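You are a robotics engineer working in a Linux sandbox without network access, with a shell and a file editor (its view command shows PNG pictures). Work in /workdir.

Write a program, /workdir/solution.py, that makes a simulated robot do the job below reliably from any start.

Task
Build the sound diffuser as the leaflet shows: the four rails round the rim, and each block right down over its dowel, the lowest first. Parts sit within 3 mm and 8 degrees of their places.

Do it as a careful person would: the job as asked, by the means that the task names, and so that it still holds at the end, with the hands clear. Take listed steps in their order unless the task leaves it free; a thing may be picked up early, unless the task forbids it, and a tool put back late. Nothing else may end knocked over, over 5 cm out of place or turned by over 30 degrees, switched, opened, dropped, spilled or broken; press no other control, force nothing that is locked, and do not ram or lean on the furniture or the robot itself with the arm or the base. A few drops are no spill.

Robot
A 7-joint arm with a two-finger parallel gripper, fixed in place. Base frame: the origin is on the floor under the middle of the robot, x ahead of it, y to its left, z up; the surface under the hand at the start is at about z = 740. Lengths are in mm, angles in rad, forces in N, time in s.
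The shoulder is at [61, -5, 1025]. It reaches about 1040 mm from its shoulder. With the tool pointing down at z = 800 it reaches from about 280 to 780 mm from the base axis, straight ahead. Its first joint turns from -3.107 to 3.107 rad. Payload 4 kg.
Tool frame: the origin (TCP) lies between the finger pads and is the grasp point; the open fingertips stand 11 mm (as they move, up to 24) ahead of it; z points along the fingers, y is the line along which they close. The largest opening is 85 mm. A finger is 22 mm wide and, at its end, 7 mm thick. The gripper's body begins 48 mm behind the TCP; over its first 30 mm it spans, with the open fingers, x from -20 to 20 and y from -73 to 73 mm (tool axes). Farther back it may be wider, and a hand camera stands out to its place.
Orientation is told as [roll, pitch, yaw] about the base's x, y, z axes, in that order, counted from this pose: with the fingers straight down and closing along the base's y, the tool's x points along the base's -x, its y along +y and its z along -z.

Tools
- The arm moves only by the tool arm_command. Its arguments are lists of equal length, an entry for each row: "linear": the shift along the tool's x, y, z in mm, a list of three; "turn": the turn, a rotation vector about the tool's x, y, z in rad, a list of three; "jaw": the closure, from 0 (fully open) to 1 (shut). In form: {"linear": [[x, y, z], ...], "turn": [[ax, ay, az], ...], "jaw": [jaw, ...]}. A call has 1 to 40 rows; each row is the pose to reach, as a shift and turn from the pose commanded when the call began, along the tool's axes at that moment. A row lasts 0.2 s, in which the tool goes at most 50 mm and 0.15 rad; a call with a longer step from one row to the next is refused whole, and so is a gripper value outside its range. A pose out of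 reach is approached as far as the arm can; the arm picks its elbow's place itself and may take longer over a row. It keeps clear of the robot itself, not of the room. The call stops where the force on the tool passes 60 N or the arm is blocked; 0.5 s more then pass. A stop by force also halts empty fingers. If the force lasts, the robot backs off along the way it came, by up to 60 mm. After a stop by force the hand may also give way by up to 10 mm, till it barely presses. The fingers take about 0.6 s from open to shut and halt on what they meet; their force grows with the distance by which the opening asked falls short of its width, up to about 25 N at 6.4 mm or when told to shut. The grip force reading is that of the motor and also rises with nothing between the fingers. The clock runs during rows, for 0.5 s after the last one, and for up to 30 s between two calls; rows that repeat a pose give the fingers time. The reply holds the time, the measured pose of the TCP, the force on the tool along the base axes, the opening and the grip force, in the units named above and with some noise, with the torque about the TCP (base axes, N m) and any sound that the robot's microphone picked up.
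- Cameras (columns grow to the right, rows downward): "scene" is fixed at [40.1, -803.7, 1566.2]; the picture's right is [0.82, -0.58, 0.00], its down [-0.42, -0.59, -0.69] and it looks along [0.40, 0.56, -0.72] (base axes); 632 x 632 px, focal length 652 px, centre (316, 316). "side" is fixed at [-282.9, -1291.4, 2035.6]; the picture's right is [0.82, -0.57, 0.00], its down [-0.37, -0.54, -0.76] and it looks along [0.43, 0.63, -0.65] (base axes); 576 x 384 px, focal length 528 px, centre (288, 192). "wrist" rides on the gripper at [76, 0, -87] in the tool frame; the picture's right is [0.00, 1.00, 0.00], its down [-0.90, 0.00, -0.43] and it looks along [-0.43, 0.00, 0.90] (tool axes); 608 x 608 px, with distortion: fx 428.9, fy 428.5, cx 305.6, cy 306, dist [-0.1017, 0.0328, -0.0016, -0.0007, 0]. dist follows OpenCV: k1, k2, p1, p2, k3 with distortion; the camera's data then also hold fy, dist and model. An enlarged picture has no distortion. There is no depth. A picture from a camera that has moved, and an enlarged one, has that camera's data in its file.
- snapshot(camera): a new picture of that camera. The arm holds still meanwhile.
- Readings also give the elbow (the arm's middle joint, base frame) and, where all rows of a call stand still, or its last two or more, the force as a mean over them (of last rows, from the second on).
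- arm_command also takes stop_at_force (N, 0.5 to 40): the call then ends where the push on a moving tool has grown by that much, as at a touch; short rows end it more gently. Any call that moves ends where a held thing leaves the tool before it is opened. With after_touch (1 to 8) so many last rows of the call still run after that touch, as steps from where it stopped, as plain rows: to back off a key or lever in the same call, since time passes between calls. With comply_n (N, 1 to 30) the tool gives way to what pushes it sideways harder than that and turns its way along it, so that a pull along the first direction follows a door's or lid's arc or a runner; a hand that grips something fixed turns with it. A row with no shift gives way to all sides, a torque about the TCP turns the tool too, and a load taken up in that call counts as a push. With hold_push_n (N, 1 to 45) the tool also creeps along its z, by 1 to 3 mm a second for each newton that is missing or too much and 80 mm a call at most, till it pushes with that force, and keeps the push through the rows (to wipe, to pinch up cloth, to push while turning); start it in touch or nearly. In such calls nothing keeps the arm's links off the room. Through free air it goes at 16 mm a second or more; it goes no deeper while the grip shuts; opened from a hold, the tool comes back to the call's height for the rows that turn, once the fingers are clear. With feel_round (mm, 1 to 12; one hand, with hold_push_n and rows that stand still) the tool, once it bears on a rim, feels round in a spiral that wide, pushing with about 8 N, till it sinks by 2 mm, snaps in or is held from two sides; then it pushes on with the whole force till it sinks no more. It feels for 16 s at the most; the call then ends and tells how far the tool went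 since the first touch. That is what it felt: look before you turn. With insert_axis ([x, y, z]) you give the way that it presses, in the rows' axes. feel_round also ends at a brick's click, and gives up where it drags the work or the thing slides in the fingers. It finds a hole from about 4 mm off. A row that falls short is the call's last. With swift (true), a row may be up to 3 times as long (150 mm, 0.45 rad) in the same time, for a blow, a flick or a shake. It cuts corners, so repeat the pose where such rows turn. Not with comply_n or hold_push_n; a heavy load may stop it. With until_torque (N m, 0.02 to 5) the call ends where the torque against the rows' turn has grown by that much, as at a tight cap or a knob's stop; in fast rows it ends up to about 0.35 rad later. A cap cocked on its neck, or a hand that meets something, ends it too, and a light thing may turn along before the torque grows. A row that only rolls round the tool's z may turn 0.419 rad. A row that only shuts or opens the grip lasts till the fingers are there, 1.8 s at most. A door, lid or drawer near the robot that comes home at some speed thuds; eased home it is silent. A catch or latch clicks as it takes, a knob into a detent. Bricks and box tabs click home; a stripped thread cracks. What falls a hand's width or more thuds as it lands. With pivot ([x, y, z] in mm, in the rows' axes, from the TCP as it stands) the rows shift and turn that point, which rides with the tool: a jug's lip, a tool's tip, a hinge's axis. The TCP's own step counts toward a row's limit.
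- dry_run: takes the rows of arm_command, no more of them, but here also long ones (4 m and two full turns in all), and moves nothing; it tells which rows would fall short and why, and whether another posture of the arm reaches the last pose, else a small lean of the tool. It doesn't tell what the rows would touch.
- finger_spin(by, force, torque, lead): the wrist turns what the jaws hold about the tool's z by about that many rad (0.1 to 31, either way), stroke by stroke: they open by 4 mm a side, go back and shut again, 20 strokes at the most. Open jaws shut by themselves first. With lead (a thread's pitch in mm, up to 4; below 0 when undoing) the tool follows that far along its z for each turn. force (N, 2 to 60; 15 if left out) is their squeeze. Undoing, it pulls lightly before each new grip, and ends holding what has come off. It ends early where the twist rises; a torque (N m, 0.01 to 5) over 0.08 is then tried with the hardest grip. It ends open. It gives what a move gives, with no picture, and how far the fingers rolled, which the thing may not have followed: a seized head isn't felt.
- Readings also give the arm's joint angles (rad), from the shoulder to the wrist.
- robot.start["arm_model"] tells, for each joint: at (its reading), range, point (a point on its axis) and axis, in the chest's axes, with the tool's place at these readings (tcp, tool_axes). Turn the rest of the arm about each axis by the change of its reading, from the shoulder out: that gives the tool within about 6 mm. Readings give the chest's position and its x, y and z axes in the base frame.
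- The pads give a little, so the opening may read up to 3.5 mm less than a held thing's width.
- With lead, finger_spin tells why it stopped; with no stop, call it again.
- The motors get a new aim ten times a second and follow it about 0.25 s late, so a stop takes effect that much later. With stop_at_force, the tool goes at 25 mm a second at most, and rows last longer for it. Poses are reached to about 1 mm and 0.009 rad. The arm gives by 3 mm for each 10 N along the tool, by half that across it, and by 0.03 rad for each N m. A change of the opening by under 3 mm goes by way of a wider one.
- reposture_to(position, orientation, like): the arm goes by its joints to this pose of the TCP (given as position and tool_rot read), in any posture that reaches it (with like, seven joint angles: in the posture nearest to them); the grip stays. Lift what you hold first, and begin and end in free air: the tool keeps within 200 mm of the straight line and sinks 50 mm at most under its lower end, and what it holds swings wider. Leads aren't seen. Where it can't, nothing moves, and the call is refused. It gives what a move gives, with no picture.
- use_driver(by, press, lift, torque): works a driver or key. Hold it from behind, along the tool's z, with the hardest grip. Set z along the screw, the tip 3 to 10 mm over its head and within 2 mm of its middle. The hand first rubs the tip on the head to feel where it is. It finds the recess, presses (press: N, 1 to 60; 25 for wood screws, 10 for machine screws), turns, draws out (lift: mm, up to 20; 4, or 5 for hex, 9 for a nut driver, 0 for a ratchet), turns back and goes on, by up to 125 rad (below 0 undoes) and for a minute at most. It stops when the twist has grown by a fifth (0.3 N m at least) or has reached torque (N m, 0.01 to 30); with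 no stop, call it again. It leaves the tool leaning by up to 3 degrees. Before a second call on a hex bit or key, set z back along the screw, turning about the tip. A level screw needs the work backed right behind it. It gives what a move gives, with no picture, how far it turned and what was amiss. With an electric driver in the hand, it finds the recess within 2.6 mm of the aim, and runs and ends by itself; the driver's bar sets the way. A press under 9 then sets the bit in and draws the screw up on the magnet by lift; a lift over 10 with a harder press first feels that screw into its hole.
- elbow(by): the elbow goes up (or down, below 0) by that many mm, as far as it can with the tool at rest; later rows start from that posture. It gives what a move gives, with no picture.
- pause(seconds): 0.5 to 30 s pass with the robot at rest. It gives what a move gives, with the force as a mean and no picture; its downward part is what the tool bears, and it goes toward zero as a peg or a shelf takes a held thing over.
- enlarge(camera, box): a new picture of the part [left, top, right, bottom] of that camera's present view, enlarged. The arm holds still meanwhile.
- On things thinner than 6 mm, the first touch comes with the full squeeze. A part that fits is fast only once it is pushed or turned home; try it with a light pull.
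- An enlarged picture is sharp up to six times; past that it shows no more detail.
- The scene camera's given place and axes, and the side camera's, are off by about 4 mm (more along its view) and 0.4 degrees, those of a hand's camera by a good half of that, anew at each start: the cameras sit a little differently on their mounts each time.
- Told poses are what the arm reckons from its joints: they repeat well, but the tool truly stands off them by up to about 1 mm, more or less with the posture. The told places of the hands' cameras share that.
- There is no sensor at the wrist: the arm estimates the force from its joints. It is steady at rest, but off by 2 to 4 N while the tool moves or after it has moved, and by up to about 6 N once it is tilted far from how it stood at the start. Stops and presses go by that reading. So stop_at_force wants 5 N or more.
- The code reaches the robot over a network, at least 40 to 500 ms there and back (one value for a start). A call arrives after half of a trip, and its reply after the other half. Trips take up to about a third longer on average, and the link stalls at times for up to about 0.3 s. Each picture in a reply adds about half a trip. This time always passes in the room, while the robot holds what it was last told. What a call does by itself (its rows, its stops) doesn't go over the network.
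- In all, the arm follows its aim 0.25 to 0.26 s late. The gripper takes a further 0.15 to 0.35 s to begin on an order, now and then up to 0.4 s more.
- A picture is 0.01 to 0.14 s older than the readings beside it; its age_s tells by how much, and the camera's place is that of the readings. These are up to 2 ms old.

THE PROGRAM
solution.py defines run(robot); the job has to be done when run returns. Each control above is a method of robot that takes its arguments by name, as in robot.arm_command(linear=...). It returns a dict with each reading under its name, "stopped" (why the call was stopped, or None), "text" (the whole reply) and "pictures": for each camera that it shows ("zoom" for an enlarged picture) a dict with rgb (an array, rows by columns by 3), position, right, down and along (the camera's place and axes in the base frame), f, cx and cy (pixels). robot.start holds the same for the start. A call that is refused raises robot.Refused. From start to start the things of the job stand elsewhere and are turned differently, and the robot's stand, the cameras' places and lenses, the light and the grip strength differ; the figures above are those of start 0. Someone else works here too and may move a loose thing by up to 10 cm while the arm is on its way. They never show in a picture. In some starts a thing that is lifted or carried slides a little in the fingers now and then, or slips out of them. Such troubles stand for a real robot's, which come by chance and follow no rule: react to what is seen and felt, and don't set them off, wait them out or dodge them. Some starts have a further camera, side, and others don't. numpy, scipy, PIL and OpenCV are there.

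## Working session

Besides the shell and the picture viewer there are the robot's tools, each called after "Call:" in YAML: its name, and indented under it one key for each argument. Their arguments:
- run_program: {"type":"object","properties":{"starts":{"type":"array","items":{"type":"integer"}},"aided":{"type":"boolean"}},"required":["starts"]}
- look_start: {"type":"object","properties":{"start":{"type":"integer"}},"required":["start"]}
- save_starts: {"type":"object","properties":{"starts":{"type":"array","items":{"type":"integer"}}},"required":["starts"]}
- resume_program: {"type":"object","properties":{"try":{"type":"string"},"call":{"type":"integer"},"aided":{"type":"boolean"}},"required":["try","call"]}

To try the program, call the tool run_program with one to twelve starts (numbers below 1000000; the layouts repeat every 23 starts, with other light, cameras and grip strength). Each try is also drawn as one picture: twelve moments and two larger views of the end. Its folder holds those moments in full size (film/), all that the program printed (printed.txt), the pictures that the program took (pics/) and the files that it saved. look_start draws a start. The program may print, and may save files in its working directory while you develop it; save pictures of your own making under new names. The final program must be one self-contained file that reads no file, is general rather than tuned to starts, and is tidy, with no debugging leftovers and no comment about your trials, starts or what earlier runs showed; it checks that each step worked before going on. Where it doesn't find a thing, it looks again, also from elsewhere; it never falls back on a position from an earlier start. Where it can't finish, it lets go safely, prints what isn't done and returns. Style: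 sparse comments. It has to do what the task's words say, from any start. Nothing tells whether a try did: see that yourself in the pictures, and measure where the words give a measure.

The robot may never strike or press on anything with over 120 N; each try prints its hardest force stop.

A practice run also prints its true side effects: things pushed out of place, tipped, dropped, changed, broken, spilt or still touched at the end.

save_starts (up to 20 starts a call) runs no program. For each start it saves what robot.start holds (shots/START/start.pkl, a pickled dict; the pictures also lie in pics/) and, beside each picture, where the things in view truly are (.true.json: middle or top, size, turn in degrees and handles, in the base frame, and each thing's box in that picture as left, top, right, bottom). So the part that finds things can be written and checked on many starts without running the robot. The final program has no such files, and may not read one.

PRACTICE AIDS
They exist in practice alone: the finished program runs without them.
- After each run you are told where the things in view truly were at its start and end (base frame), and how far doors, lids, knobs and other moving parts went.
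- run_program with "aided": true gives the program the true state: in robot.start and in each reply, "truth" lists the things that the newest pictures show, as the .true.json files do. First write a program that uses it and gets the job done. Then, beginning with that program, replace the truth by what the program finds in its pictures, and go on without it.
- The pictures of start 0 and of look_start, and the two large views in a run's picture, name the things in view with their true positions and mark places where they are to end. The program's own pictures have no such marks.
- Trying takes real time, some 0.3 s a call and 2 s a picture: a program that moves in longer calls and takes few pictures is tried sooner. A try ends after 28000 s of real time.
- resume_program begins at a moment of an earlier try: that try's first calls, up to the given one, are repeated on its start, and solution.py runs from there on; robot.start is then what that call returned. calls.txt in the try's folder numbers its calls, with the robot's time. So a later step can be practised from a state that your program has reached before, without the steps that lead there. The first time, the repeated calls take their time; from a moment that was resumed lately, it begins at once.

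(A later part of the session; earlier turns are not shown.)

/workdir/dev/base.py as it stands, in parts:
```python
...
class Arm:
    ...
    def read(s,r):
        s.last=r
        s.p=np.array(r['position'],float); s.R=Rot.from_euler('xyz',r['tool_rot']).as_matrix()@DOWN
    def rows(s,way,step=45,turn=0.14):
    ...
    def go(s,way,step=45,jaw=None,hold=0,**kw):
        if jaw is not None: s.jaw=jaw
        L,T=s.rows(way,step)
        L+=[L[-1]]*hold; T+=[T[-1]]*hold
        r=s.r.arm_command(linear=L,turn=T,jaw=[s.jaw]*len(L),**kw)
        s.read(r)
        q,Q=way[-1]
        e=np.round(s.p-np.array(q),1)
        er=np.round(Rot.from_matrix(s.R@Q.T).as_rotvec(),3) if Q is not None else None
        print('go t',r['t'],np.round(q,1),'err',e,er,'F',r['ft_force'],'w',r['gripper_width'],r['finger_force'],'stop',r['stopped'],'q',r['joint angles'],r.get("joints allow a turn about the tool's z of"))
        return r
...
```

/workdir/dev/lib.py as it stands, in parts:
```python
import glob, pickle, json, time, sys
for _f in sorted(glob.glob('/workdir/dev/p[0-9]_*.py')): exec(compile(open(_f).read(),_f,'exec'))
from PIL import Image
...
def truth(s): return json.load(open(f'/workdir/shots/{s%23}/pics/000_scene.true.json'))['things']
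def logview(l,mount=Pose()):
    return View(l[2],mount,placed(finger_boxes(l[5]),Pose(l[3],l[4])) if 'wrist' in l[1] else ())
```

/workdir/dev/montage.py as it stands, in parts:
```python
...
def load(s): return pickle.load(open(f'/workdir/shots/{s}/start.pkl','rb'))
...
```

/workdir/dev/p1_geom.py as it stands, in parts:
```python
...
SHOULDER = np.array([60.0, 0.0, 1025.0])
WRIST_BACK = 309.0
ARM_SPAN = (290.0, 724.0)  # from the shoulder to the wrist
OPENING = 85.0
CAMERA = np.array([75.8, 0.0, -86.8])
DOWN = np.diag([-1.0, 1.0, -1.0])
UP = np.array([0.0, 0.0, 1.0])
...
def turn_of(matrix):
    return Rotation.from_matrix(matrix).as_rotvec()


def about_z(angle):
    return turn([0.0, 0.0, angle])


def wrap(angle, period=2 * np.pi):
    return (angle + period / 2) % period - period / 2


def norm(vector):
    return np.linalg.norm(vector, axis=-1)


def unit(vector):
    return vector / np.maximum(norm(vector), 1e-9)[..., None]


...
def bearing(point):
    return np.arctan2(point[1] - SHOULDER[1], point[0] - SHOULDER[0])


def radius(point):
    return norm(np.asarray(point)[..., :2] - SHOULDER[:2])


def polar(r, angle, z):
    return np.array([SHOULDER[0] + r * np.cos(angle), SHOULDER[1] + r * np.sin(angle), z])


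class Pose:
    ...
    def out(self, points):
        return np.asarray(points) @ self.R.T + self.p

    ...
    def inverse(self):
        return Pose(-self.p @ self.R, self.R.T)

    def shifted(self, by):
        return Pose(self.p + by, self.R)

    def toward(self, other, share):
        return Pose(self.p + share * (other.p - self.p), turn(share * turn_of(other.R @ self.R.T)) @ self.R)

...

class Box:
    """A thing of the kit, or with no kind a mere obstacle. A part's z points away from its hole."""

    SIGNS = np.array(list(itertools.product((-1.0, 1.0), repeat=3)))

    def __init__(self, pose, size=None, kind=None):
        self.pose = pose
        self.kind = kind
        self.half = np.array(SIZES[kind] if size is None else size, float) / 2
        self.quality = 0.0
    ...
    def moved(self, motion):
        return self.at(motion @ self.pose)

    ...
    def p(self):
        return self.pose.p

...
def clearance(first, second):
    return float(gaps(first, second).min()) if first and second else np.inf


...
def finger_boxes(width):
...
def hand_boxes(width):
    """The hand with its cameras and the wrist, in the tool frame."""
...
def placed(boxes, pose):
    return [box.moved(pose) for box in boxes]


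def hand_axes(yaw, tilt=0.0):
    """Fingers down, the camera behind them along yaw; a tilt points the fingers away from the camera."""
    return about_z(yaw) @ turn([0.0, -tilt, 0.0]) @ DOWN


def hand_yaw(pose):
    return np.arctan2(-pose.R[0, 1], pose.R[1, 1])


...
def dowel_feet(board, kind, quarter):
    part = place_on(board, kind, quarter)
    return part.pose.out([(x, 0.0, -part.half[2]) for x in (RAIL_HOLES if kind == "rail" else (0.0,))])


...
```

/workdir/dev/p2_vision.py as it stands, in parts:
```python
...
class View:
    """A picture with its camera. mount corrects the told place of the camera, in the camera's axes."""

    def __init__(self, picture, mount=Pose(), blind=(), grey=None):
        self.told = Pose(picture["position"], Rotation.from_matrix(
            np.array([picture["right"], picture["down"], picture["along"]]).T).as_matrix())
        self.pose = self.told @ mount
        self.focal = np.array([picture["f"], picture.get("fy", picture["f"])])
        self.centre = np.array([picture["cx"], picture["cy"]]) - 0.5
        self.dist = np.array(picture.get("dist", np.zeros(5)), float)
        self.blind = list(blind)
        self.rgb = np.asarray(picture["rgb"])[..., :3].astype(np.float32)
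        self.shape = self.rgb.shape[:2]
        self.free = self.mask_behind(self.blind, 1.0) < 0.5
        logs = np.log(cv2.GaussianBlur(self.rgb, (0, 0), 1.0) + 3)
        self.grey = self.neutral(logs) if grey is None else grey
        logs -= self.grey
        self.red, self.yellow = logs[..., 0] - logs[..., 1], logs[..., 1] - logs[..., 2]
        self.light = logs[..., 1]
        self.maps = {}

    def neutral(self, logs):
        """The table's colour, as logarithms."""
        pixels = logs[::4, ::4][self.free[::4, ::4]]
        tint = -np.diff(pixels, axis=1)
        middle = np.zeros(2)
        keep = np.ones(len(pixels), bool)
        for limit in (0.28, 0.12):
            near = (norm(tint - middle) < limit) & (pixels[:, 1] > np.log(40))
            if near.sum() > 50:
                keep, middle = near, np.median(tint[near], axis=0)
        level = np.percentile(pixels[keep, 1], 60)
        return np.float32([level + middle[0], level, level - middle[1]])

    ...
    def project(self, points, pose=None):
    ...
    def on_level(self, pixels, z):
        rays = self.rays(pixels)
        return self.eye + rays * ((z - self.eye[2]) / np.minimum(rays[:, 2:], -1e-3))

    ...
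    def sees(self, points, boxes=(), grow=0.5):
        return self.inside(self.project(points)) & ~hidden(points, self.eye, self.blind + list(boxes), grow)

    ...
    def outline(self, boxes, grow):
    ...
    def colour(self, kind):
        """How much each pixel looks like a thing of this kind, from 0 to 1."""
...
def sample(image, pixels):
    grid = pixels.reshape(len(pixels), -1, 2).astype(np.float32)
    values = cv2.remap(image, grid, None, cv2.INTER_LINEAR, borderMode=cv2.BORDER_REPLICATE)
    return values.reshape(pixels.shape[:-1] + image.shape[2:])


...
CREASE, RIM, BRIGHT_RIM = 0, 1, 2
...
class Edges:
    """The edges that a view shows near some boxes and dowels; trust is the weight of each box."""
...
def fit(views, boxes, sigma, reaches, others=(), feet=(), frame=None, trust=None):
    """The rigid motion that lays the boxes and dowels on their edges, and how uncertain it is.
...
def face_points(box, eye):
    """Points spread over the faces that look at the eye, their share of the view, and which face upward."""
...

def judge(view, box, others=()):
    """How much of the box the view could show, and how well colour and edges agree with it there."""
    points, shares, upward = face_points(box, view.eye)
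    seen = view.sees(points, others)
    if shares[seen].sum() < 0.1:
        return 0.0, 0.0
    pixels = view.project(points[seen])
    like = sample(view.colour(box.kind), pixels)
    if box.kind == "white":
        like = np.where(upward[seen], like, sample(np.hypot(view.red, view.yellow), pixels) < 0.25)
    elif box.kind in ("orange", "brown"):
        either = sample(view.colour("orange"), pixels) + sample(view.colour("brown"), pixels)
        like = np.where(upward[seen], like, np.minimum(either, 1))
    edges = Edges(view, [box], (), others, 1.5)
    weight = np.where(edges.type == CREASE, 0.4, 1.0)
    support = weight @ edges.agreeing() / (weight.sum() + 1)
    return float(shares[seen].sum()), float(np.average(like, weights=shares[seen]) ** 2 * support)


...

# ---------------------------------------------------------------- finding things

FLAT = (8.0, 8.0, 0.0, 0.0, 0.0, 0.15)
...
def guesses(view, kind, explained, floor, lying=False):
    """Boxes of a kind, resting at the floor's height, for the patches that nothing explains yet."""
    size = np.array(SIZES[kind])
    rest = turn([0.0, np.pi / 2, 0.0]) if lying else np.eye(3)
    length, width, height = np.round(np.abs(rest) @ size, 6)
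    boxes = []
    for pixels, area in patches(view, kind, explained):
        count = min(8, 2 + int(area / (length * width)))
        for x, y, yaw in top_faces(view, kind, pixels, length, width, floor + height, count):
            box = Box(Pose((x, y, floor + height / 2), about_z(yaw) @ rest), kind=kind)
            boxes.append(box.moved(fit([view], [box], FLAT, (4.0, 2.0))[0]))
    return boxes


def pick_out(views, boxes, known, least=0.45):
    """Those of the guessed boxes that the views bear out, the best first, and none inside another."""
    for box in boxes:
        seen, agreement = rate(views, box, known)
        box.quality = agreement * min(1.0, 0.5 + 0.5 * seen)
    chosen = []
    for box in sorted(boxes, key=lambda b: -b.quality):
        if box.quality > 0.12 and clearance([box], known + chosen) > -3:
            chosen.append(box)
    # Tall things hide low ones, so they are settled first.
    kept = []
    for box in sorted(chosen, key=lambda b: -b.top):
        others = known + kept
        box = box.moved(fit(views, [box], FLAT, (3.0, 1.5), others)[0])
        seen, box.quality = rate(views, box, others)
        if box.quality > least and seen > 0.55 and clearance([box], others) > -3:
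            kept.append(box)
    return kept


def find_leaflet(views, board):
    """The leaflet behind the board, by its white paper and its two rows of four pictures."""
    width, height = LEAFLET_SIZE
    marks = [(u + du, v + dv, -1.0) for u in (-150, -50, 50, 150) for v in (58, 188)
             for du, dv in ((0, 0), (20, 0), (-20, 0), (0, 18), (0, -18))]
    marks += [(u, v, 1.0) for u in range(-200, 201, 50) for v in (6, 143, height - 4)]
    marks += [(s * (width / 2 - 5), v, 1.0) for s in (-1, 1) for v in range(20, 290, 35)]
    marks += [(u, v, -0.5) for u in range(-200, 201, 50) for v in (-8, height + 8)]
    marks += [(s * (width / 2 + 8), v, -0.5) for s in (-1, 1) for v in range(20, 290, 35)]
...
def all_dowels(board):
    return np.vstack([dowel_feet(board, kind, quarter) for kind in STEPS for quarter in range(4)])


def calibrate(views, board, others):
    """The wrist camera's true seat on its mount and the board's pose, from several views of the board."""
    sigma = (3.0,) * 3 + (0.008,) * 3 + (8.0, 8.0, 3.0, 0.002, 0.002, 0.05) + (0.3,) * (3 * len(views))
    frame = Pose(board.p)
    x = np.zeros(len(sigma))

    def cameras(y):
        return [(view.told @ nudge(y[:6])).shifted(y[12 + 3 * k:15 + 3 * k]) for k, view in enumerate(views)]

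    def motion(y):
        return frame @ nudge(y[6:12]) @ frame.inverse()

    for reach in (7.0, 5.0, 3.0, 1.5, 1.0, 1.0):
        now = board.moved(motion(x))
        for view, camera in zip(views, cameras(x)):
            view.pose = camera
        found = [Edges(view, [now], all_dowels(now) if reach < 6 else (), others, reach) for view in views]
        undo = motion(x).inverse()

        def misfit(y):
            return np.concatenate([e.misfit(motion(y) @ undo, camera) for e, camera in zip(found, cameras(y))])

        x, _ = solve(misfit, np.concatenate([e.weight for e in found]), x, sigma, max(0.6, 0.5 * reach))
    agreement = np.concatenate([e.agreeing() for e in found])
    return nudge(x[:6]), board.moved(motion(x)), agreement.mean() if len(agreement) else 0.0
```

```bash
cd /workdir/dev; python3 - <<'E'
s=open('p1_geom.py').read()
s=s.replace('''WRIST_BACK = 309.0
ARM_SPAN = (290.0, 724.0)  # from the shoulder to the wrist
OPENING = 85.0
CAMERA = np.array([75.8, 0.0, -86.8])
''','''UPPER_ARM, FOREARM, WRIST_BACK = 421.0, 314.5, 309.5
OPENING = 85.0
CAMERA_PLACE, CAMERA_PITCH = (75.8, 0.0, -86.8), 0.4456
''')
s=s.replace('''class Box:
    """A thing of the kit''','''CAMERA = Pose(CAMERA_PLACE, turn([0.0, -CAMERA_PITCH, 0.0]) @ about_z(np.pi / 2))


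class Box:
    """A thing of the kit''')
open('p1_geom.py','w').write(s)

s=open('p2_vision.py').read()
s=s.replace('''    def __init__(self, picture, mount=Pose(), blind=(), grey=None):
        self.told = Pose(picture["position"], Rotation.from_matrix(
            np.array([picture["right"], picture["down"], picture["along"]]).T).as_matrix())
        self.pose = self.told @ mount
''','''    def __init__(self, picture, mount=Pose(), width=None, known=(), grey=None):
        self.told = Pose(picture["position"], Rotation.from_matrix(
            np.array([picture["right"], picture["down"], picture["along"]]).T).as_matrix())
        self.pose = self.told @ mount
        self.tool = self.told @ CAMERA.inverse()
''')
s=s.replace('''        self.blind = list(blind)
''','''        self.blind = [] if width is None else placed(finger_boxes(width), self.tool)
''')
s=s.replace('''        self.grey = self.neutral(logs) if grey is None else grey
''','''        bare = (self.free & ~self.outline(known, 10.0))[::4, ::4]
        self.grey = self.neutral(logs[::4, ::4][bare]) if grey is None or bare.mean() > 0.08 else grey
''')
s=s.replace('''    def neutral(self, logs):
        """The table's colour, as logarithms."""
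        pixels = logs[::4, ::4][self.free[::4, ::4]]
''','''    @staticmethod
    def neutral(pixels):
        """The table's colour, as logarithms."""
''')
open('p2_vision.py','w').write(s)
s=open('lib.py').read()
s=s.replace("return View(l[2],mount,placed(finger_boxes(l[5]),Pose(l[3],l[4])) if 'wrist' in l[1] else ())","return View(l[2],mount,l[5] if 'wrist' in l[1] else None)")
s=s.replace("for _f in sorted(glob","def trace(*a,**k): pass\ndef keep(*a,**k): pass\nfor _f in sorted(glob")
open('lib.py','w').write(s)
E
cat > p3_arm.py <<'E'


# ---------------------------------------------------------------- the arm


class Trouble(Exception):
    """A step did not work."""


def wrist_roll(pose, stretch=724.0):
    """The last joint's angle with the elbow up; nan where the pose is out of reach."""
    fingers = pose.R[:, 2]
    span = pose.p - WRIST_BACK * fingers - SHOULDER
    distance, along = norm(span), unit(span)
    if not 290 < distance < stretch or np.hypot(*span[:2]) < 200:
        return np.nan
    ahead = (distance ** 2 + FOREARM ** 2 - UPPER_ARM ** 2) / (2 * distance * FOREARM)
    forearm = ahead * along - np.sqrt(1 - ahead ** 2) * unit(UP - along[2] * along)
    if not 0.3 < np.arccos(forearm @ fingers) < 1.95:
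        return np.nan
    hinge = np.cross(fingers, forearm)
    return np.arctan2(hinge @ pose.R[:, 0], hinge @ pose.R[:, 1]) * -1


def reachable(pose, stretch=724.0):
    return abs(wrist_roll(pose, stretch)) < 2.8


def to_ring(pose):
    """A pose of the hand as radius, bearing and height, with its yaw and lean counted from the bearing."""
    fingers, angle = pose.R[:, 2], bearing(pose.p)
    lean = unit(np.cross(fingers, UP)) * np.arccos(np.clip(-fingers[2], -1, 1))
    yaw = hand_yaw(Pose(R=turn(-lean) @ pose.R))
    return np.array([radius(pose.p), angle, pose.p[2], (yaw - angle) % (2 * np.pi), *(lean @ about_z(angle))[:2]])


def from_ring(x):
    return Pose(polar(*x[:3]), about_z(x[1]) @ turn([x[4], x[5], 0.0]) @ hand_axes(x[3]))


def raised(pose, body, floor):
    """The pose, lifted until no part of the body is under the floor."""
    corners = np.vstack([box.corners() for box in body])
    return pose.shifted(UP * max(0.0, floor - pose.out(corners)[:, 2].min()))


def route(start, goal, body, floor, obstacles):
    """A way over the floor and round the obstacles, drawn in toward the robot and higher up where need be."""
    room = min(20.0, *(clearance(placed(body, pose), obstacles) - 1 for pose in (start, goal)))
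    for inner, higher in ((2000, 0), (650, 0), (560, 0), (480, 0), (400, 0), (480, 100), (400, 180)):
        a, b = (to_ring(raised(pose, body, floor)) for pose in (start, goal))
        keys = [a] + [np.r_[min(x[0], inner), x[1], x[2] + higher, x[3:]] for x in (a, b)] + [b]
        path = [from_ring(a)]
        for x, y in zip(keys, keys[1:]):
            change = y - x
            count = int(np.ceil(max(norm(change[:3] * (1, max(x[0], y[0]), 1)) / 38,
                                    np.hypot(change[1] + change[3], norm(change[4:])) / 0.12)))
            path += [raised(from_ring(x + change * k / count), body, floor) for k in range(1, count + 1)]
        rolls = np.array([wrist_roll(pose, 731.0) for pose in path[1:]])
        if (np.abs(rolls) < 3.0).all() and (np.abs(np.diff(rolls)) < 1.0).all() and \
                all(clearance(placed(body, pose), obstacles) > room for pose in path):
            return path + [goal]
    raise Trouble("no free way")


class Arm:
    """Rows count from the commanded pose, which is never told; aim is its estimate from the readings."""

    def __init__(self, robot):
        self.robot = robot
        self.jaw = 0.0
        self.read(robot.start)
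        self.forget()

    def read(self, reply):
        self.pose = Pose(reply["position"], Rotation.from_euler("xyz", reply["tool_rot"]).as_matrix() @ DOWN)
        self.width = reply["gripper_width"]
        self.joints = np.array(reply["joint angles"])
        self.force = np.array(reply["ft_force"])
        self.stopped = reply["stopped"]

    def forget(self):
        self.aim = self.pose
        self.doubt = np.ones(2)  # of the aim's place and turn, in variances of a reading

    def send(self, rows, options):
        local = [self.aim.inverse() @ row for row in rows]
        reply = self.robot.arm_command(linear=[row.p.tolist() for row in local],
                                       turn=[turn_of(row.R).tolist() for row in local],
                                       jaw=[self.jaw] * len(rows), **options)
        self.read(reply)
        goal = rows[-1]
        miss, twist = self.pose.p - goal.p, turn_of(self.pose.R @ goal.R.T)
        trace("  move", reply["t"], len(rows), goal.p, "miss", miss, twist * 1000, "F", self.force, self.width, reply["finger_force"], self.joints, options, self.stopped and reply["text"][:400])  # dev
        if self.stopped or norm(miss) > 5 or norm(twist) > 0.03:
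            self.forget()
            return False
        self.doubt += (0.1 + (norm(local[-1].p) / 200) ** 2, 0.03)
        gain = self.doubt / (self.doubt + 1)
        self.aim = Pose(goal.p + gain[0] * miss, turn(gain[1] * twist) @ goal.R)
        self.doubt = gain
        return True

    def follow(self, path, step=42.0, guard=None, **options):
        """Goes through the poses, a step to a row; False if it was stopped or fell short."""
        if guard:
            options["stop_at_force"] = guard
        rows, last = [], self.aim
        for pose in path:
            count = int(max(norm(pose.p - last.p) / step, norm(turn_of(pose.R @ last.R.T)) / 0.13)) + 1
            rows += [last.toward(pose, k / count) for k in range(1, count + 1)]
            last = pose
        while rows:
            count = 1
            while count < min(40, len(rows)) and norm(turn_of(rows[count].R @ self.aim.R.T)) < 2.9:
                count += 1
            if not self.send(rows[:count], options):
                return False
            rows = rows[count:]
        return True

    def rise(self, by, step=12.0):
        return self.follow([self.aim.shifted(by * UP)], step)

    def open_to(self, width):
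        self.jaw = float(np.clip(1 - width / OPENING, 0, 1))
        self.follow([self.aim] * 3)

    def straighten(self):
        """Brings the elbow back up where it has swung aside."""
        if abs(self.joints[2]) > 0.45:
            self.read(self.robot.elbow(by=150))
            self.forget()
            trace("  elbow", self.joints)  # dev

    def home(self):
        """The elbow-up posture, above and near the robot."""
        place = polar(400, bearing(self.pose.p), 1100)
        self.follow([Pose((*self.pose.p[:2], max(self.pose.p[2], 1000)), self.aim.R), Pose(place, self.aim.R)])
        roll = float(np.clip(self.joints[6], -2.5, 2.5))
        axes = hand_axes(bearing(place) + np.pi + roll)
        self.read(self.robot.reposture_to(
            position=place.tolist(), orientation=Rotation.from_matrix(axes @ DOWN).as_euler("xyz").tolist(),
            like=[float(bearing(place)), 0.15, 0.0, 1.55, 0.0, 1.45, roll]))
        self.forget()
        trace("  home", self.joints)  # dev
E
cat > t4.py <<'E'
exec(open('/workdir/dev/lib.py').read())
print(CAMERA.R.T)
for s in (33,18,15,0,9):
    st=pickle.load(open(f'/workdir/shots/{s}/start.pkl','rb'))
    tool=Pose(st['position'],Rotation.from_euler('xyz',st['tool_rot']).as_matrix()@DOWN)
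    print(wrist_roll(tool),st['joint angles'], to_ring(tool))
    v=View(st['pictures']['wrist']); print((v.tool.inverse()@tool).p, turn_of((v.tool.inverse()@tool).R)*1000)
x=np.array([600,.3,900,2.,.2,-.3]); print(to_ring(from_ring(x)), from_ring([600,0,900,np.pi,0,-.3]).R[:,2], wrist_roll(from_ring(x)))
E
python3 t4.py
```

```text
[[ 0.    1.    0.  ]
 [-0.9   0.   -0.43]
 [-0.43  0.    0.9 ]]
2.205560204533076 [0.932, 0.3, -0.002, 1.602, 0.0, 1.237, 2.208] [ 422.14    0.94 1015.1     5.35   -0.     -0.  ]
[0.6  0.08 0.07] [ 1.18  0.31 -0.08]
2.2567701879796815 [0.791, 0.271, -0.115, 1.691, 0.033, 1.182, 2.227] [ 401.28    0.88 1001.6     5.4     0.      0.  ]
[0.03 0.27 0.14] [-1.48 -0.78  0.15]
-1.7333444899676622 [-1.232, 0.478, 0.288, 1.4, -0.138, 1.283, -1.614] [493.1   -1.41 998.     1.41   0.     0.  ]
[-0.16  0.33  0.04] [-0.71  0.47  1.73]
-2.834797065544005 [0.195, 0.227, 0.656, 1.491, -0.138, 1.47, -2.681] [ 399.66   -0.31 1092.2     0.31    0.      0.  ]
[ 0.1   0.   -0.02] [-0.21  1.1   0.21]
2.5328932644992834 [0.393, 0.51, -0.346, 1.4, 0.175, 1.262, 2.389] [493.18   0.61 989.4    5.67   0.     0.  ]
[ 0.27  0.13 -0.33] [-1.   -0.33 -0.54]
[600.    0.3 900.    2.    0.2  -0.3] [ 0.3   0.   -0.96] -0.7935658796580881
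```

```bash
cd /workdir/dev; python3 - <<'E'
s=open('p2_vision.py').read()
old=s[s.index("def judge("):s.index("# ---------------------------------------------------------------- finding things")]
new='''def visible(view, box, others=()):
    points, shares, _ = face_points(box, view.eye)
    return float(shares[view.sees(points, others)].sum())


def judge(view, box, others=()):
    """How much of the box the view could show, and how well colour and edges agree with it there."""
    points, shares, upward = face_points(box, view.eye)
    seen = view.sees(points, others)
    if shares[seen].sum() < 0.1:
        return 0.0, 0.0
    pixels = view.project(points[seen])
    like = sample(view.colour(box.kind), pixels)
    edges = Edges(view, [box], (), others, 1.5)
    agreeing = edges.agreeing()
    if box.kind == "white" and len(agreeing):
        like = sample(np.hypot(view.red, view.yellow), pixels) < 0.25
        level = np.percentile(sample(view.light, pixels), 70)
        beyond = sample(view.light, edges.edge + 4 * edges.normal)
        agreeing &= ((edges.type == CREASE) | (beyond < level - 0.12)) & (level > -0.25)
    elif box.kind in ("orange", "brown"):
        either = sample(view.colour("orange"), pixels) + sample(view.colour("brown"), pixels)
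        like = np.where(upward[seen], like, np.minimum(either, 1))
    weight = np.where(edges.type == CREASE, 0.4, 1.0)
    support = weight @ agreeing / (weight.sum() + 1)
    return float(shares[seen].sum()), float(np.average(like, weights=shares[seen]) ** 2 * support)


def rate(views, box, others=()):
    """The same over several views, each of which may be a little off: summed visibility and mean agreement."""
    results = [(0.0, 0.0)]
    for view in views:
        if visible(view, box, others) > 0.2:
            slack = (0.6, 0.6, 0.0, 0.0, 0.0, 0.005)
            results.append(judge(view, box.moved(fit([view], [box], slack, (2.0,), others)[0]), others))
    seen, agreement = np.array(results).T
    return float(seen.sum()), float((seen ** 2) @ agreement / max((seen ** 2).sum(), 1e-9))


'''
s=s.replace(old,new)
old=s[s.index("def pick_out("):s.index("def find_leaflet(")]
new='''def pick_out(views, boxes, known):
    """Those of the guessed boxes that the views bear out, none inside another."""
    distinct = []
    for box in sorted(boxes, key=lambda b: -b.quality):
        if not any(b.kind == box.kind and norm(b.p - box.p) < 4 for b in distinct) and clearance([box], known) > -3:
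            seen, agreement = rate(views, box, known)
            box.quality = agreement * min(1.0, 0.5 + 0.5 * seen)
            distinct.append(box)
    chosen = []
    for box in sorted(distinct, key=lambda b: -b.quality):
        if box.quality > 0.12 and clearance([box], chosen) > -3:
            chosen.append(box)
    # Tall things hide low ones, so they are settled first.
    kept = []
    for box in sorted(chosen, key=lambda b: -b.top):
        others = known + kept
        box = box.moved(fit(views, [box], FLAT, (3.0, 1.5), others)[0])
        seen, box.quality = rate(views, box, others)
        if box.quality > 0.55 and seen > 0.55 and clearance([box], others) > -3:
            kept.append(box)
    return kept


'''
s=s.replace(old,new)
s=s.replace('''            boxes.append(box.moved(fit([view], [box], FLAT, (4.0, 2.0))[0]))
    return boxes
''','''            box = box.moved(fit([view], [box], FLAT, (4.0, 2.0))[0])
            seen, agreement = judge(view, box, explained)
            box.quality = seen * agreement
            boxes.append(box)
    return [box for box in boxes if box.quality > 0.15 or kind == "board"]
''')
open('p2_vision.py','w').write(s)
E
cat > p4_bench.py <<'E'


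# ---------------------------------------------------------------- keeping track of things

SIGHT = np.array([-np.sin(0.2), 0.0, np.cos(0.2)])  # a line of sight clear of the fingers, in the tool frame
IN_HAND = (5.0, 0.5, 5.0, 0.008, 0.12, 0.008)
ON_TABLE = (5.0, 5.0, 0.6, 0.002, 0.002, 0.04)


def kit_bearing(robot):
    """Where the kit lies as seen from the robot, by its teal blocks in the scene camera's picture."""
    view = View(robot.start["pictures"]["scene"])
    teal = cv2.erode(np.uint8(view.red < -0.4), np.ones((2, 2)))
    pixels = np.argwhere(teal)[:, ::-1]
    spots = view.on_level(pixels, TABLE + 40) if len(pixels) else np.zeros((0, 3))
    spots = spots[radius(spots) < 1000]
    if len(spots) < 20:
        return bearing(robot.start["position"])
    return float(np.percentile(bearing(spots.T), (10, 90)).mean())


class Bench:
    """What stands where, as far as the pictures have shown."""

    def __init__(self, robot):
        self.robot = robot
        self.arm = Arm(robot)
        self.mount = Pose()
        self.grey = None
        self.board = self.leaflet = None
        self.held = None  # in the tool frame
        self.loose = []
        self.seated = {}  # by kind and quarter

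    def assembly(self):
        return [self.board] + list(self.seated.values()) if self.board else []

    def sheets(self):
        return [self.leaflet] if self.leaflet else []

    def things(self, but=None):
        return [box for box in self.assembly() + self.sheets() + self.loose if box is not but]

    def open_places(self, kinds=STEPS):
        return [(kind, quarter) for kind in kinds for quarter in range(4) if (kind, quarter) not in self.seated]

    def bare_dowels(self):
        return np.vstack([np.zeros((0, 3))] + [dowel_feet(self.board, *key) for key in self.open_places()])

    def skyline(self):
        """The height at which the hand and its load pass over every part."""
        if not self.leaflet:
            return TABLE + LEAFLET_SIZE[1]
        return max([TABLE + SIZES["brown"][2]] + [box.top for box in self.things(but=self.leaflet)]) + 14

    def body(self):
        return hand_boxes(self.arm.width) + ([self.held] if self.held else [])

    def travel(self, goal):
        """Lifts the hand over everything and takes it to the goal, or as near above it as the skyline allows."""
        arm, body, floor = self.arm, self.body(), self.skyline()
        goal = raised(goal, body, floor)
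        start = raised(arm.aim, body, floor)
        if start.p[2] > arm.aim.p[2] + 2 and not arm.follow([start], 20.0):
            raise Trouble("the hand was held up as it rose")
        arm.straighten()
        if not arm.follow(route(arm.aim, goal, body, floor, self.sheets())):
            raise Trouble("the hand was held up on its way")

    def look(self):
        picture = self.robot.snapshot(camera="wrist")["pictures"]["wrist"]
        known = self.things() + ([self.held.moved(self.arm.pose)] if self.held else [])
        view = View(picture, self.mount, self.arm.width, known, self.grey)
        self.grey = view.grey
        keep(self, picture)  # dev
        return view

    def look_at(self, target, distance, yaws=None):
        """Views of a spot, one for each yaw of the hand from which it can be seen; by default just one."""
        if yaws is None:
            now = np.clip(to_ring(self.arm.pose)[3], 0.5, 2 * np.pi - 0.5)
            choices = [sorted([now, 0.5, 1.6, np.pi, 4.7, 5.78], key=lambda yaw: abs(yaw - now))]
        else:
            choices = [[yaw] for yaw in yaws]
        views = []
        for choice in choices:
            for yaw, lean in itertools.product(choice, (0.0, 0.15, 0.3, -0.15, 0.45, 0.6)):
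                axes = from_ring([0.0, bearing(target), 0.0, yaw, 0.0, -lean]).R
                pose = raised(Pose(target - axes @ (CAMERA.p + distance * SIGHT), axes), self.body(), self.skyline())
                if reachable(pose) and radius(pose.p) < 740 and clearance(placed(self.body(), pose), self.sheets()) > 35:
                    self.travel(pose)
                    views.append(self.look())
                    break
        return views

    def sweep(self, middle, offsets, r, distance):
        """Views along an arc about the robot, begun at its nearer end."""
        angles = middle + np.array(offsets)
        if abs(angles[-1] - bearing(self.arm.pose.p)) < abs(angles[0] - bearing(self.arm.pose.p)):
            angles = angles[::-1]
        yaw = 0.5 if to_ring(self.arm.pose)[3] < np.pi else 2 * np.pi - 0.5
        return [view for angle in angles for view in self.look_at(polar(r, angle, TABLE), distance, [yaw])]

    def overview(self, middle):
        return (self.sweep(middle, (-0.9, -0.45, 0.0, 0.45, 0.85), 470, 460)
                + self.sweep(middle, (-0.65, -0.25, 0.15, 0.5), 790, 500))

    def set_mount(self, views, board):
        showing = [view for view in views if view.sees(all_dowels(board)).sum() > 5]
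        for view in showing:
            view.pose = view.told @ self.mount
        self.mount, board, agreement = calibrate(showing, board, self.loose, self.mount)
        for view in views:
            view.pose = view.told @ self.mount
        trace("mount", self.mount.p, turn_of(self.mount.R) * 1000, "board", board.p, board.pose.yaw, agreement, len(showing))  # dev
        return board if agreement > 0.5 else None

    def survey(self):
        """Finds the board, the leaflet and the parts, and how the wrist camera truly sits."""
        self.arm.home()
        middle = kit_bearing(self.robot)
        for shift in (0.0, 0.2, -0.9, 0.9):
            views = self.overview(middle + shift)
            board = find_board(views)
            self.board = board and self.set_mount(views, board)
            if self.board:
                break
        else:
            raise Trouble("the board is not to be seen")
        scene = View(self.robot.snapshot(camera="scene")["pictures"]["scene"])
        behind = self.board.p + about_z(bearing(self.board.p)) @ (250, 0, 50)
        self.leaflet = find_leaflet([scene] + [view for view in views if view.sees(behind[None])[0]], self.board)
        trace("leaflet", self.leaflet.p, self.leaflet.quality)  # dev
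        self.take_stock(views)
        for attempt in range(3):
            yaws = (0.5, 1.5, 2.6, 3.7, 4.8, 5.78)[::1 if to_ring(self.arm.pose)[3] < np.pi else -1]
            close = [view for k, yaw in enumerate(yaws)
                     for view in self.look_at(self.board.p, (250, 330)[k % 2], [yaw])]
            board = find_board(close)
            board = board and self.set_mount(close, board)
            if board:
                self.board = board
                break
        else:
            raise Trouble("the board can't be measured")
        for view in views:
            view.pose = view.told @ self.mount
        self.take_stock(views + close)

    def take_stock(self, views):
        """Brings the loose parts up to date with the views; tells whether any came or went."""
        gone = []
        for part in self.loose:
            others = self.things(but=part)
            showing = [view for view in views if visible(view, part, others) > 0.45]
            if showing:
                found = part.moved(fit(showing, [part], FLAT, (4.0, 2.0, 1.0), others)[0])
                seen, part.quality = rate(showing, found, others)
                if part.quality > 0.5:
                    part.pose = found.pose
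                elif part.quality < 0.3 and seen > 0.6:
                    gone.append(part)
        self.loose = [part for part in self.loose if part not in gone]
        known = self.things()
        come = pick_out(views, [box for kind in STEPS for view in views for box in guesses(view, kind, known, TABLE)], known)
        self.loose += come
        if gone or come:  # dev
            trace("stock: gone", [(b.kind, b.p.round(), round(b.quality, 2)) for b in gone], "come", [(b.kind, b.p.round(), round(b.quality, 2)) for b in come])  # dev
        return bool(gone or come)
E
python3 - <<'E'
s=open('/workdir/dev/p2_vision.py').read()
s=s.replace('''def calibrate(views, board, others):''','''def find_board(views):
    """The bare board: of the dark squares, the one on which the most dowels show."""
    boards = [box for view in views for box in guesses(view, "board", [], TABLE)]
    for board in boards:
        board.quality = max(Edges(view, [], all_dowels(board), [], 3.0).agreeing(3.0).sum() for view in views)
    return max(boards, key=lambda board: board.quality, default=None)


def calibrate(views, board, others, mount):''')
s=s.replace('''    x = np.zeros(len(sigma))

    def cameras''','''    x = np.r_[mount.p, turn_of(mount.R), np.zeros(len(sigma) - 6)]

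    def cameras''')
open('/workdir/dev/p2_vision.py','w').write(s)
s=open('/workdir/dev/p4_bench.py').read()
s=s.replace('''        for view in showing:
            view.pose = view.told @ self.mount
        self.mount, board''','''        self.mount, board''')
open('/workdir/dev/p4_bench.py','w').write(s)
E
cat > hook.py <<'E'


import pickle as _pk, time as _tm
np.set_printoptions(suppress=True, precision=2, linewidth=400)
_LOG = {"n": 0, "t0": _tm.time(), "f": None}
def trace(*a):
    if _LOG["f"] is None: _LOG["f"] = open("trace.txt", "w")
    print("%5.0f" % (_tm.time() - _LOG["t0"]), *a, file=_LOG["f"], flush=True)
def _flat(b):
    return b and (b.pose.p, b.pose.R, b.half, b.kind, b.quality)
def keep(b, picture):
    import os
    os.makedirs("kept", exist_ok=True)
    if picture is not None:
        picture = dict(picture, rgb=cv2.imencode(".png", np.ascontiguousarray(picture["rgb"]))[1])
    state = dict(picture=picture, width=b.arm.width, mount=(b.mount.p, b.mount.R), grey=b.grey, board=_flat(b.board), leaflet=_flat(b.leaflet),
                 held=_flat(b.held), loose=[_flat(x) for x in b.loose], seated={k: _flat(v) for k, v in b.seated.items()}, pose=(b.arm.pose.p, b.arm.pose.R))
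    with open("kept.pkl", "ab") as f: _pk.dump(state, f)
    trace("picture", _LOG["n"])
    _LOG["n"] += 1
E
sed -i '/import os/d;/os.makedirs/d' hook.py
cat > build.py <<'E'
import sys,glob,re
src=''.join(open(f).read() for f in sorted(glob.glob('/workdir/dev/p[0-9]_*.py')))
if 'final' in sys.argv:
    src=''.join(l for l in src.splitlines(True) if not l.rstrip().endswith('# dev'))
    assert 'trace(' not in src and 'keep(self' not in src
else:
    src+=open('/workdir/dev/hook.py').read()
    for a in sys.argv[1:]: src+=open(a).read()
compile(src,'solution.py','exec')
open('/workdir/solution.py','w').write(src)
print(len(src.splitlines()),'lines')
E
cat > x_survey.py <<'E'

def run(robot):
    b=Bench(robot)
    try:
        b.survey()
    finally:
        keep(b,None)
    print([sum(p.kind==k for p in b.loose) for k in STEPS], np.sort([p.quality for p in b.loose])[:3], b.leaflet.quality, _tm.time()-_LOG['t0'])
E
cat >> lib.py <<'E'
def unflat(f):
    if f is None: return None
    b=Box(Pose(f[0],f[1]),2*f[2],f[3]); b.quality=f[4]; return b
def rundir(s,n=None):
    return sorted(glob.glob(f'/workdir/runs/{n or "*"}_start{s}'))[-1]
def kept(d):
    out=[]
    with open(d+'/kept.pkl','rb') as f:
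        while True:
            try: out.append(pickle.load(f))
            except EOFError: return out
def restore(st,cls=None):
    cls=cls or globals().get('Job',Bench)
    b=cls.__new__(cls); b.arm=Arm.__new__(Arm); b.arm.width=st['width']; b.arm.pose=b.arm.aim=Pose(*st['pose'])
    b.mount=Pose(*st['mount']); b.grey=st['grey']; b.board=unflat(st['board']); b.leaflet=unflat(st['leaflet']); b.held=unflat(st['held'])
    b.loose=[unflat(x) for x in st['loose']]; b.seated={k:unflat(v) for k,v in st['seated'].items()}
    v=None
    if st['picture'] is not None:
        pic=dict(st['picture'],rgb=cv2.imdecode(st['picture']['rgb'],-1))
        v=View(pic,b.mount,st['width'],b.things()+([b.held.moved(b.arm.pose)] if b.held else []),b.grey)
    return b,v
E
python3 build.py x_survey.py
```

```text
1134 lines
```

Call:
run_program:
  starts: [36,12]
  aided: true

```text
start 36: the program ran to its end; ended at 60 s after 36 calls; force stops 0; side effects: none; picture: runs/008_start36/film.png
truly, at the start (base frame, mm): dowel board middle [504.0, -223.0, 755.0], turned -95.0 degrees; frame rail middle [611.0, -666.0, 751.0], turned 7.0 degrees; frame rail middle [526.0, -608.0, 751.0], turned -2.0 degrees; frame rail middle [647.0, 147.0, 751.0], turned 13.0 degrees; frame rail middle [699.0, 274.0, 751.0], turned -1.0 degrees; white block middle [380.0, -382.0, 752.0], turned -114.0 degrees; white block middle [451.0, -409.0, 752.0], turned -111.0 degrees; white block middle [459.0, -47.0, 752.0], turned -82.0 degrees; white block middle [431.0, -531.0, 752.0], turned -94.0 degrees; orange block middle [384.0, 14.0, 765.0], turned -65.0 degrees; orange block middle [527.0, -382.0, 765.0], turned -97.0 degrees; orange block middle [468.0, 21.0, 765.0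], turned -84.0 degrees; orange block middle [538.0, 22.0, 765.0], turned -108.0 degrees; teal block middle [536.0, -467.0, 777.0], turned -71.0 degrees; teal block middle [541.0, -46.0, 777.0], turned 99.0 degrees; teal block middle [554.0, -555.0, 777.0], turned -109.0 degrees
truly, at the end (base frame, mm): dowel board middle [504.0, -223.0, 755.0], turned -95.0 degrees; frame rail middle [611.0, -666.0, 751.0], turned 7.0 degrees; frame rail middle [526.0, -608.0, 751.0], turned -2.0 degrees; frame rail middle [647.0, 147.0, 751.0], turned 13.0 degrees; frame rail middle [699.0, 274.0, 751.0], turned -1.0 degrees; white block middle [380.0, -382.0, 752.0], turned -114.0 degrees; white block middle [451.0, -409.0, 752.0], turned -111.0 degrees; white block middle [459.0, -47.0, 752.0], turned -82.0 degrees; white block middle [431.0, -531.0, 752.0], turned -94.0 degrees; orange block middle [384.0, 14.0, 765.0], turned -65.0 degrees; orange block middle [527.0, -382.0, 765.0], turned -97.0 degrees; orange block middle [468.0, 21.0, 765.0], turned -84.0 degrees; orange block middle [538.0, 22.0, 765.0], turned -108.0 degrees; teal block middle [536.0, -467.0, 777.0], turned -71.0 degrees; teal block middle [541.0, -46.0, 777.0], turned 99.0 degrees; teal block middle [554.0, -555.0, 777.0], turned -109.0 degrees
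[4, 4, 4, 4, 4] [0.71 0.71 0.71] 0.75349361222939 73.07054781913757

start 12: the program ran to its end; ended at 59 s after 37 calls; force stops 0; side effects: none; picture: runs/008_start12/film.png
truly, at the start (base frame, mm): dowel board middle [567.0, -291.0, 755.0], turned -93.0 degrees; frame rail middle [544.0, -758.0, 751.0], turned -146.0 degrees; frame rail middle [601.0, -656.0, 751.0], turned -176.0 degrees; frame rail middle [551.0, 98.0, 751.0], turned 6.0 degrees; frame rail middle [681.0, 176.0, 751.0], turned 3.0 degrees; white block middle [452.0, -461.0, 752.0], turned -57.0 degrees; white block middle [389.0, -489.0, 752.0], turned -150.0 degrees; white block middle [404.0, -277.0, 752.0], turned -175.0 degrees; white block middle [421.0, -559.0, 752.0], turned -54.0 degrees; orange block middle [435.0, -124.0, 765.0], turned -102.0 degrees; orange block middle [540.0, -478.0, 765.0], turned -85.0 degrees; orange block middle [484.0, -46.0, 765.0], turned -65.0 degrees; orange block middle [401.0, -26.0, 765.0], turned 38.0 degrees; teal block middle [533.0, -536.0, 777.0], turned -100.0 degrees; teal block middle [566.0, -90.0, 777.0], turned -86.0 degrees; teal block middle [535.0, -593.0, 777.0], turned -109.0 degrees
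truly, at the end (base frame, mm): dowel board middle [567.0, -291.0, 755.0], turned -93.0 degrees; frame rail middle [544.0, -758.0, 751.0], turned -146.0 degrees; frame rail middle [601.0, -656.0, 751.0], turned -176.0 degrees; frame rail middle [551.0, 98.0, 751.0], turned 6.0 degrees; frame rail middle [681.0, 176.0, 751.0], turned 3.0 degrees; white block middle [452.0, -461.0, 752.0], turned -57.0 degrees; white block middle [389.0, -489.0, 752.0], turned -150.0 degrees; white block middle [404.0, -277.0, 752.0], turned -175.0 degrees; white block middle [421.0, -559.0, 752.0], turned -54.0 degrees; orange block middle [435.0, -124.0, 765.0], turned -102.0 degrees; orange block middle [540.0, -478.0, 765.0], turned -85.0 degrees; orange block middle [484.0, -46.0, 765.0], turned -65.0 degrees; orange block middle [401.0, -26.0, 765.0], turned 38.0 degrees; teal block middle [533.0, -536.0, 777.0], turned -100.0 degrees; teal block middle [566.0, -90.0, 777.0], turned -86.0 degrees; teal block middle [535.0, -593.0, 777.0], turned -109.0 degrees
[4, 4, 4, 4, 4] [0.65 0.69 0.7 ] 0.6796246599053081 72.84767460823059
```

```bash
cd /workdir; cut -c1-250 runs/008_start12/trace.txt; cat > dev/t5.py <<'E'
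exec(open('/workdir/dev/lib.py').read())
def compare(s,b):
    out=[]
    for t in truth(s):
        kind='rail' if 'rail' in t['name'] else 'board' if 'board' in t['name'] else t['name'].split()[0]
        c=[p for p in b.things() if p.kind==kind]
        if not c: out.append((99,99)); continue
        p=min(c,key=lambda p:norm(p.p[:2]-t['centre'][:2]))
        out.append((norm(p.p[:2]-t['centre'][:2]),abs(np.degrees(wrap(p.pose.yaw-np.radians(t['yaw']),np.pi/2)))))
    return np.max(out,axis=0)
if __name__=='__main__':
  for d in sorted(glob.glob(f'/workdir/runs/{sys.argv[1]}_start*')):
    s=int(d.split('start')[1]); K=kept(d); b,_=restore(K[-1])
    print(s,[sum(p.kind==k for p in b.loose) for k in STEPS],compare(s,b),b.board.p,'mount',b.mount.p,turn_of(b.mount.R)*1000,'q',min(p.quality for p in b.loose).__round__(2),round(b.leaflet.quality,2))
E
python3 dev/t5.py 008
```

```text
    1   move 1.0 2 [ 427.92  156.96 1100.  ] miss [-0.02 -0.16 -0.1 ] [-0. -2. -0.] F [0.9 1.8 0.1] 85.2 0.0 [-0.2   0.3  -0.84  1.43  0.22  1.5   2.52] {} None
    3   home [ 0.33  0.21 -0.09  1.44  0.02  1.49  2.48]
    3   move 5.1 4 [ 471.28  197.82 1104.03] miss [-0.38  0.38 -0.23] [0.   0.   0.05] F [-0.3  0.1 -1.3] 85.2 0.1 [ 0.36  0.35 -0.13  1.25  0.04  1.55  2.59] {} None
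    6 picture 0
    7   move 7.4 7 [ 515.85   22.05 1104.03] miss [-0.55 -0.35 -0.23] [ 4.47 -0.03 -2.95] F [-0.9  1.   0.3] 85.2 0.0 [ 0.04  0.34  0.01  1.25 -0.01  1.55  2.63] {} None
    8 picture 1
   10   move 9.9 8 [ 480.06 -178.43 1104.03] miss [-0.36 -0.47 -0.13] [0.79 0.61 0.05] F [ 2.4  0.8 -0.8] 85.2 0.0 [-0.28  0.34  0.2   1.25 -0.07  1.55  2.69] {} None
   12 picture 2
   13   move 12.3 8 [ 360.63 -343.37 1104.03] miss [-0.13  0.07 -0.23] [ 2.36 -1.56  0.05] F [ 1.5  1.3 -0.1] 85.2 0.0 [-0.59  0.35  0.4   1.26 -0.14  1.55  2.75] {} None
   15 picture 3
   16   move 14.8 8 [ 181.35 -439.95 1104.03] miss [-0.05  0.05 -0.23] [ 2.66 -5.83  1.04] F [ 1.4  2.1 -1.1] 85.2 0.1 [-0.96  0.36  0.55  1.26 -0.19  1.57  2.8 ] {} None
   18 picture 4
   19   elbow [-0.96  0.36  0.55  1.26 -0.19  1.57  2.8 ]
   20   move 18.4 9 [ 383.61 -565.1  1119.12] miss [-0.01 -0.9  -0.72] [ 2.44  5.98 -1.1 ] F [ 1.   1.4 -0.4] 85.2 0.0 [-0.88  0.65  0.45  0.77 -0.3   1.46  2.76] {} None
   22 picture 5
   24   move 21.2 9 [ 578.13 -394.47 1119.12] miss [ 0.07 -0.63 -1.32] [-5.12  0.26 -1.08] F [0.5 1.6 0.5] 85.2 0.0 [-0.49  0.64  0.39  0.79 -0.26  1.44  2.75] {} None
   25 picture 6
   27   move 23.8 9 [ 690.84 -161.57 1119.12] miss [ 0.36 -0.03 -0.62] [-7.6 -1.8 -2.6] F [ 0.5  1.6 -0.3] 85.2 0.1 [-0.12  0.64  0.31  0.79 -0.2   1.44  2.72] {} None
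   29 picture 7
   30   move 26.3 8 [ 708.     64.54 1119.12] miss [ 0.5   0.16 -0.62] [-4.43  2.45  0.15] F [0.  0.9 0.6] 85.2 0.1 [ 0.19  0.64  0.22  0.77 -0.14  1.45  2.69] {} None
   32 picture 8
   33 mount [0.44 1.54 1.52] [ 1.28 -0.46 -4.  ] board [ 567.59 -292.49  748.7 ] -0.04955387702498168 0.9037828947368421 5
   36 leaflet [ 833.98 -317.29  870.1 ] 0.6796246599053081
   41 stock: gone [] come [('brown', array([ 694., -136.,  790.]), 0.76), ('brown', array([ 612., -473.,  790.]), 0.69), ('brown', array([ 646., -548.,  790.]), 0.71), ('brown', array([645., -16., 790.]), 0.65), ('teal', array([557.,  34., 778.]), 0.
   47   move 38.2 15 [ 581.14 -314.84  906.92] miss [-0.44  0.04 -0.12] [ 4.98 -0.49  0.94] F [ 2.   0.6 -0.3] 85.2 0.1 [-0.4   0.83  0.32  1.06 -0.25  1.29  2.81] {} None
   49 picture 9
   51   move 41.3 11 [ 563.27 -301.78  985.32] miss [ 0.23 -0.02 -0.22] [ 0.    0.   -3.05] F [ 0.2  1.2 -1. ] 85.2 0.1 [-0.29  0.75  0.56  1.02 -0.37  1.46  1.9 ] {} None
   52 picture 10
   53   elbow [-0.34  0.73  0.45  1.02 -0.3   1.45  1.86]
   55   move 45.7 12 [ 541.48 -293.42  906.92] miss [-0.98 -0.08 -0.32] [ 1.86  4.07 -2.05] F [ 1.4  2.1 -0.5] 85.2 0.1 [-0.2   0.78  0.68  1.29 -0.49  1.24  0.93] {} None
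   57 picture 11
   57   elbow [-0.35  0.73  0.38  1.28 -0.27  1.19  0.78]
   59   move 50.4 12 [ 562.62 -283.54  985.32] miss [-0.12  0.64 -0.12] [-4.18  3.4   1.76] F [ 0.6  1.1 -1.3] 85.2 0.1 [-0.22  0.73  0.64  1.07 -0.41  1.45 -0.29] {} None
   61 picture 12
   62   elbow [-0.46  0.69  0.12  1.06 -0.07  1.4  -0.5 ]
   64   move 55.5 12 [ 582.21 -270.83  906.92] miss [-0.01  0.13 -0.22] [ 0.24 -4.99 -3.24] F [-0.8  2.  -0.9] 85.2 0.2 [-0.3   0.78  0.37  1.17 -0.28  1.23 -1.5 ] {} None
   65 picture 13
   67   move 58.6 11 [ 577.83 -292.73  985.32] miss [ 0.37 -0.07 -0.22] [ 1.05  1.98 -0.24] F [2.3 0.4 1. ] 85.2 0.0 [-0.26  0.78  0.61  0.98 -0.42  1.5  -2.41] {} None
   69 picture 14
   70 mount [0.91 0.7  0.54] [-3.43 -3.29 -0.01] board [ 567.07 -292.28  750.11] -0.053269627751021155 0.8859512700881286 6
   73 picture 15
12 [4, 4, 4, 4, 4] [3.74 0.93] [ 567.07 -292.28  750.11] mount [0.91 0.7  0.54] [-3.43 -3.29 -0.01] q 0.65 0.68
36 [4, 4, 4, 4, 4] [2.83 1.09] [ 504.29 -223.49  751.48] mount [ 0.12 -1.68  1.69] [-2.27 -3.57 -1.98] q 0.71 0.75
```

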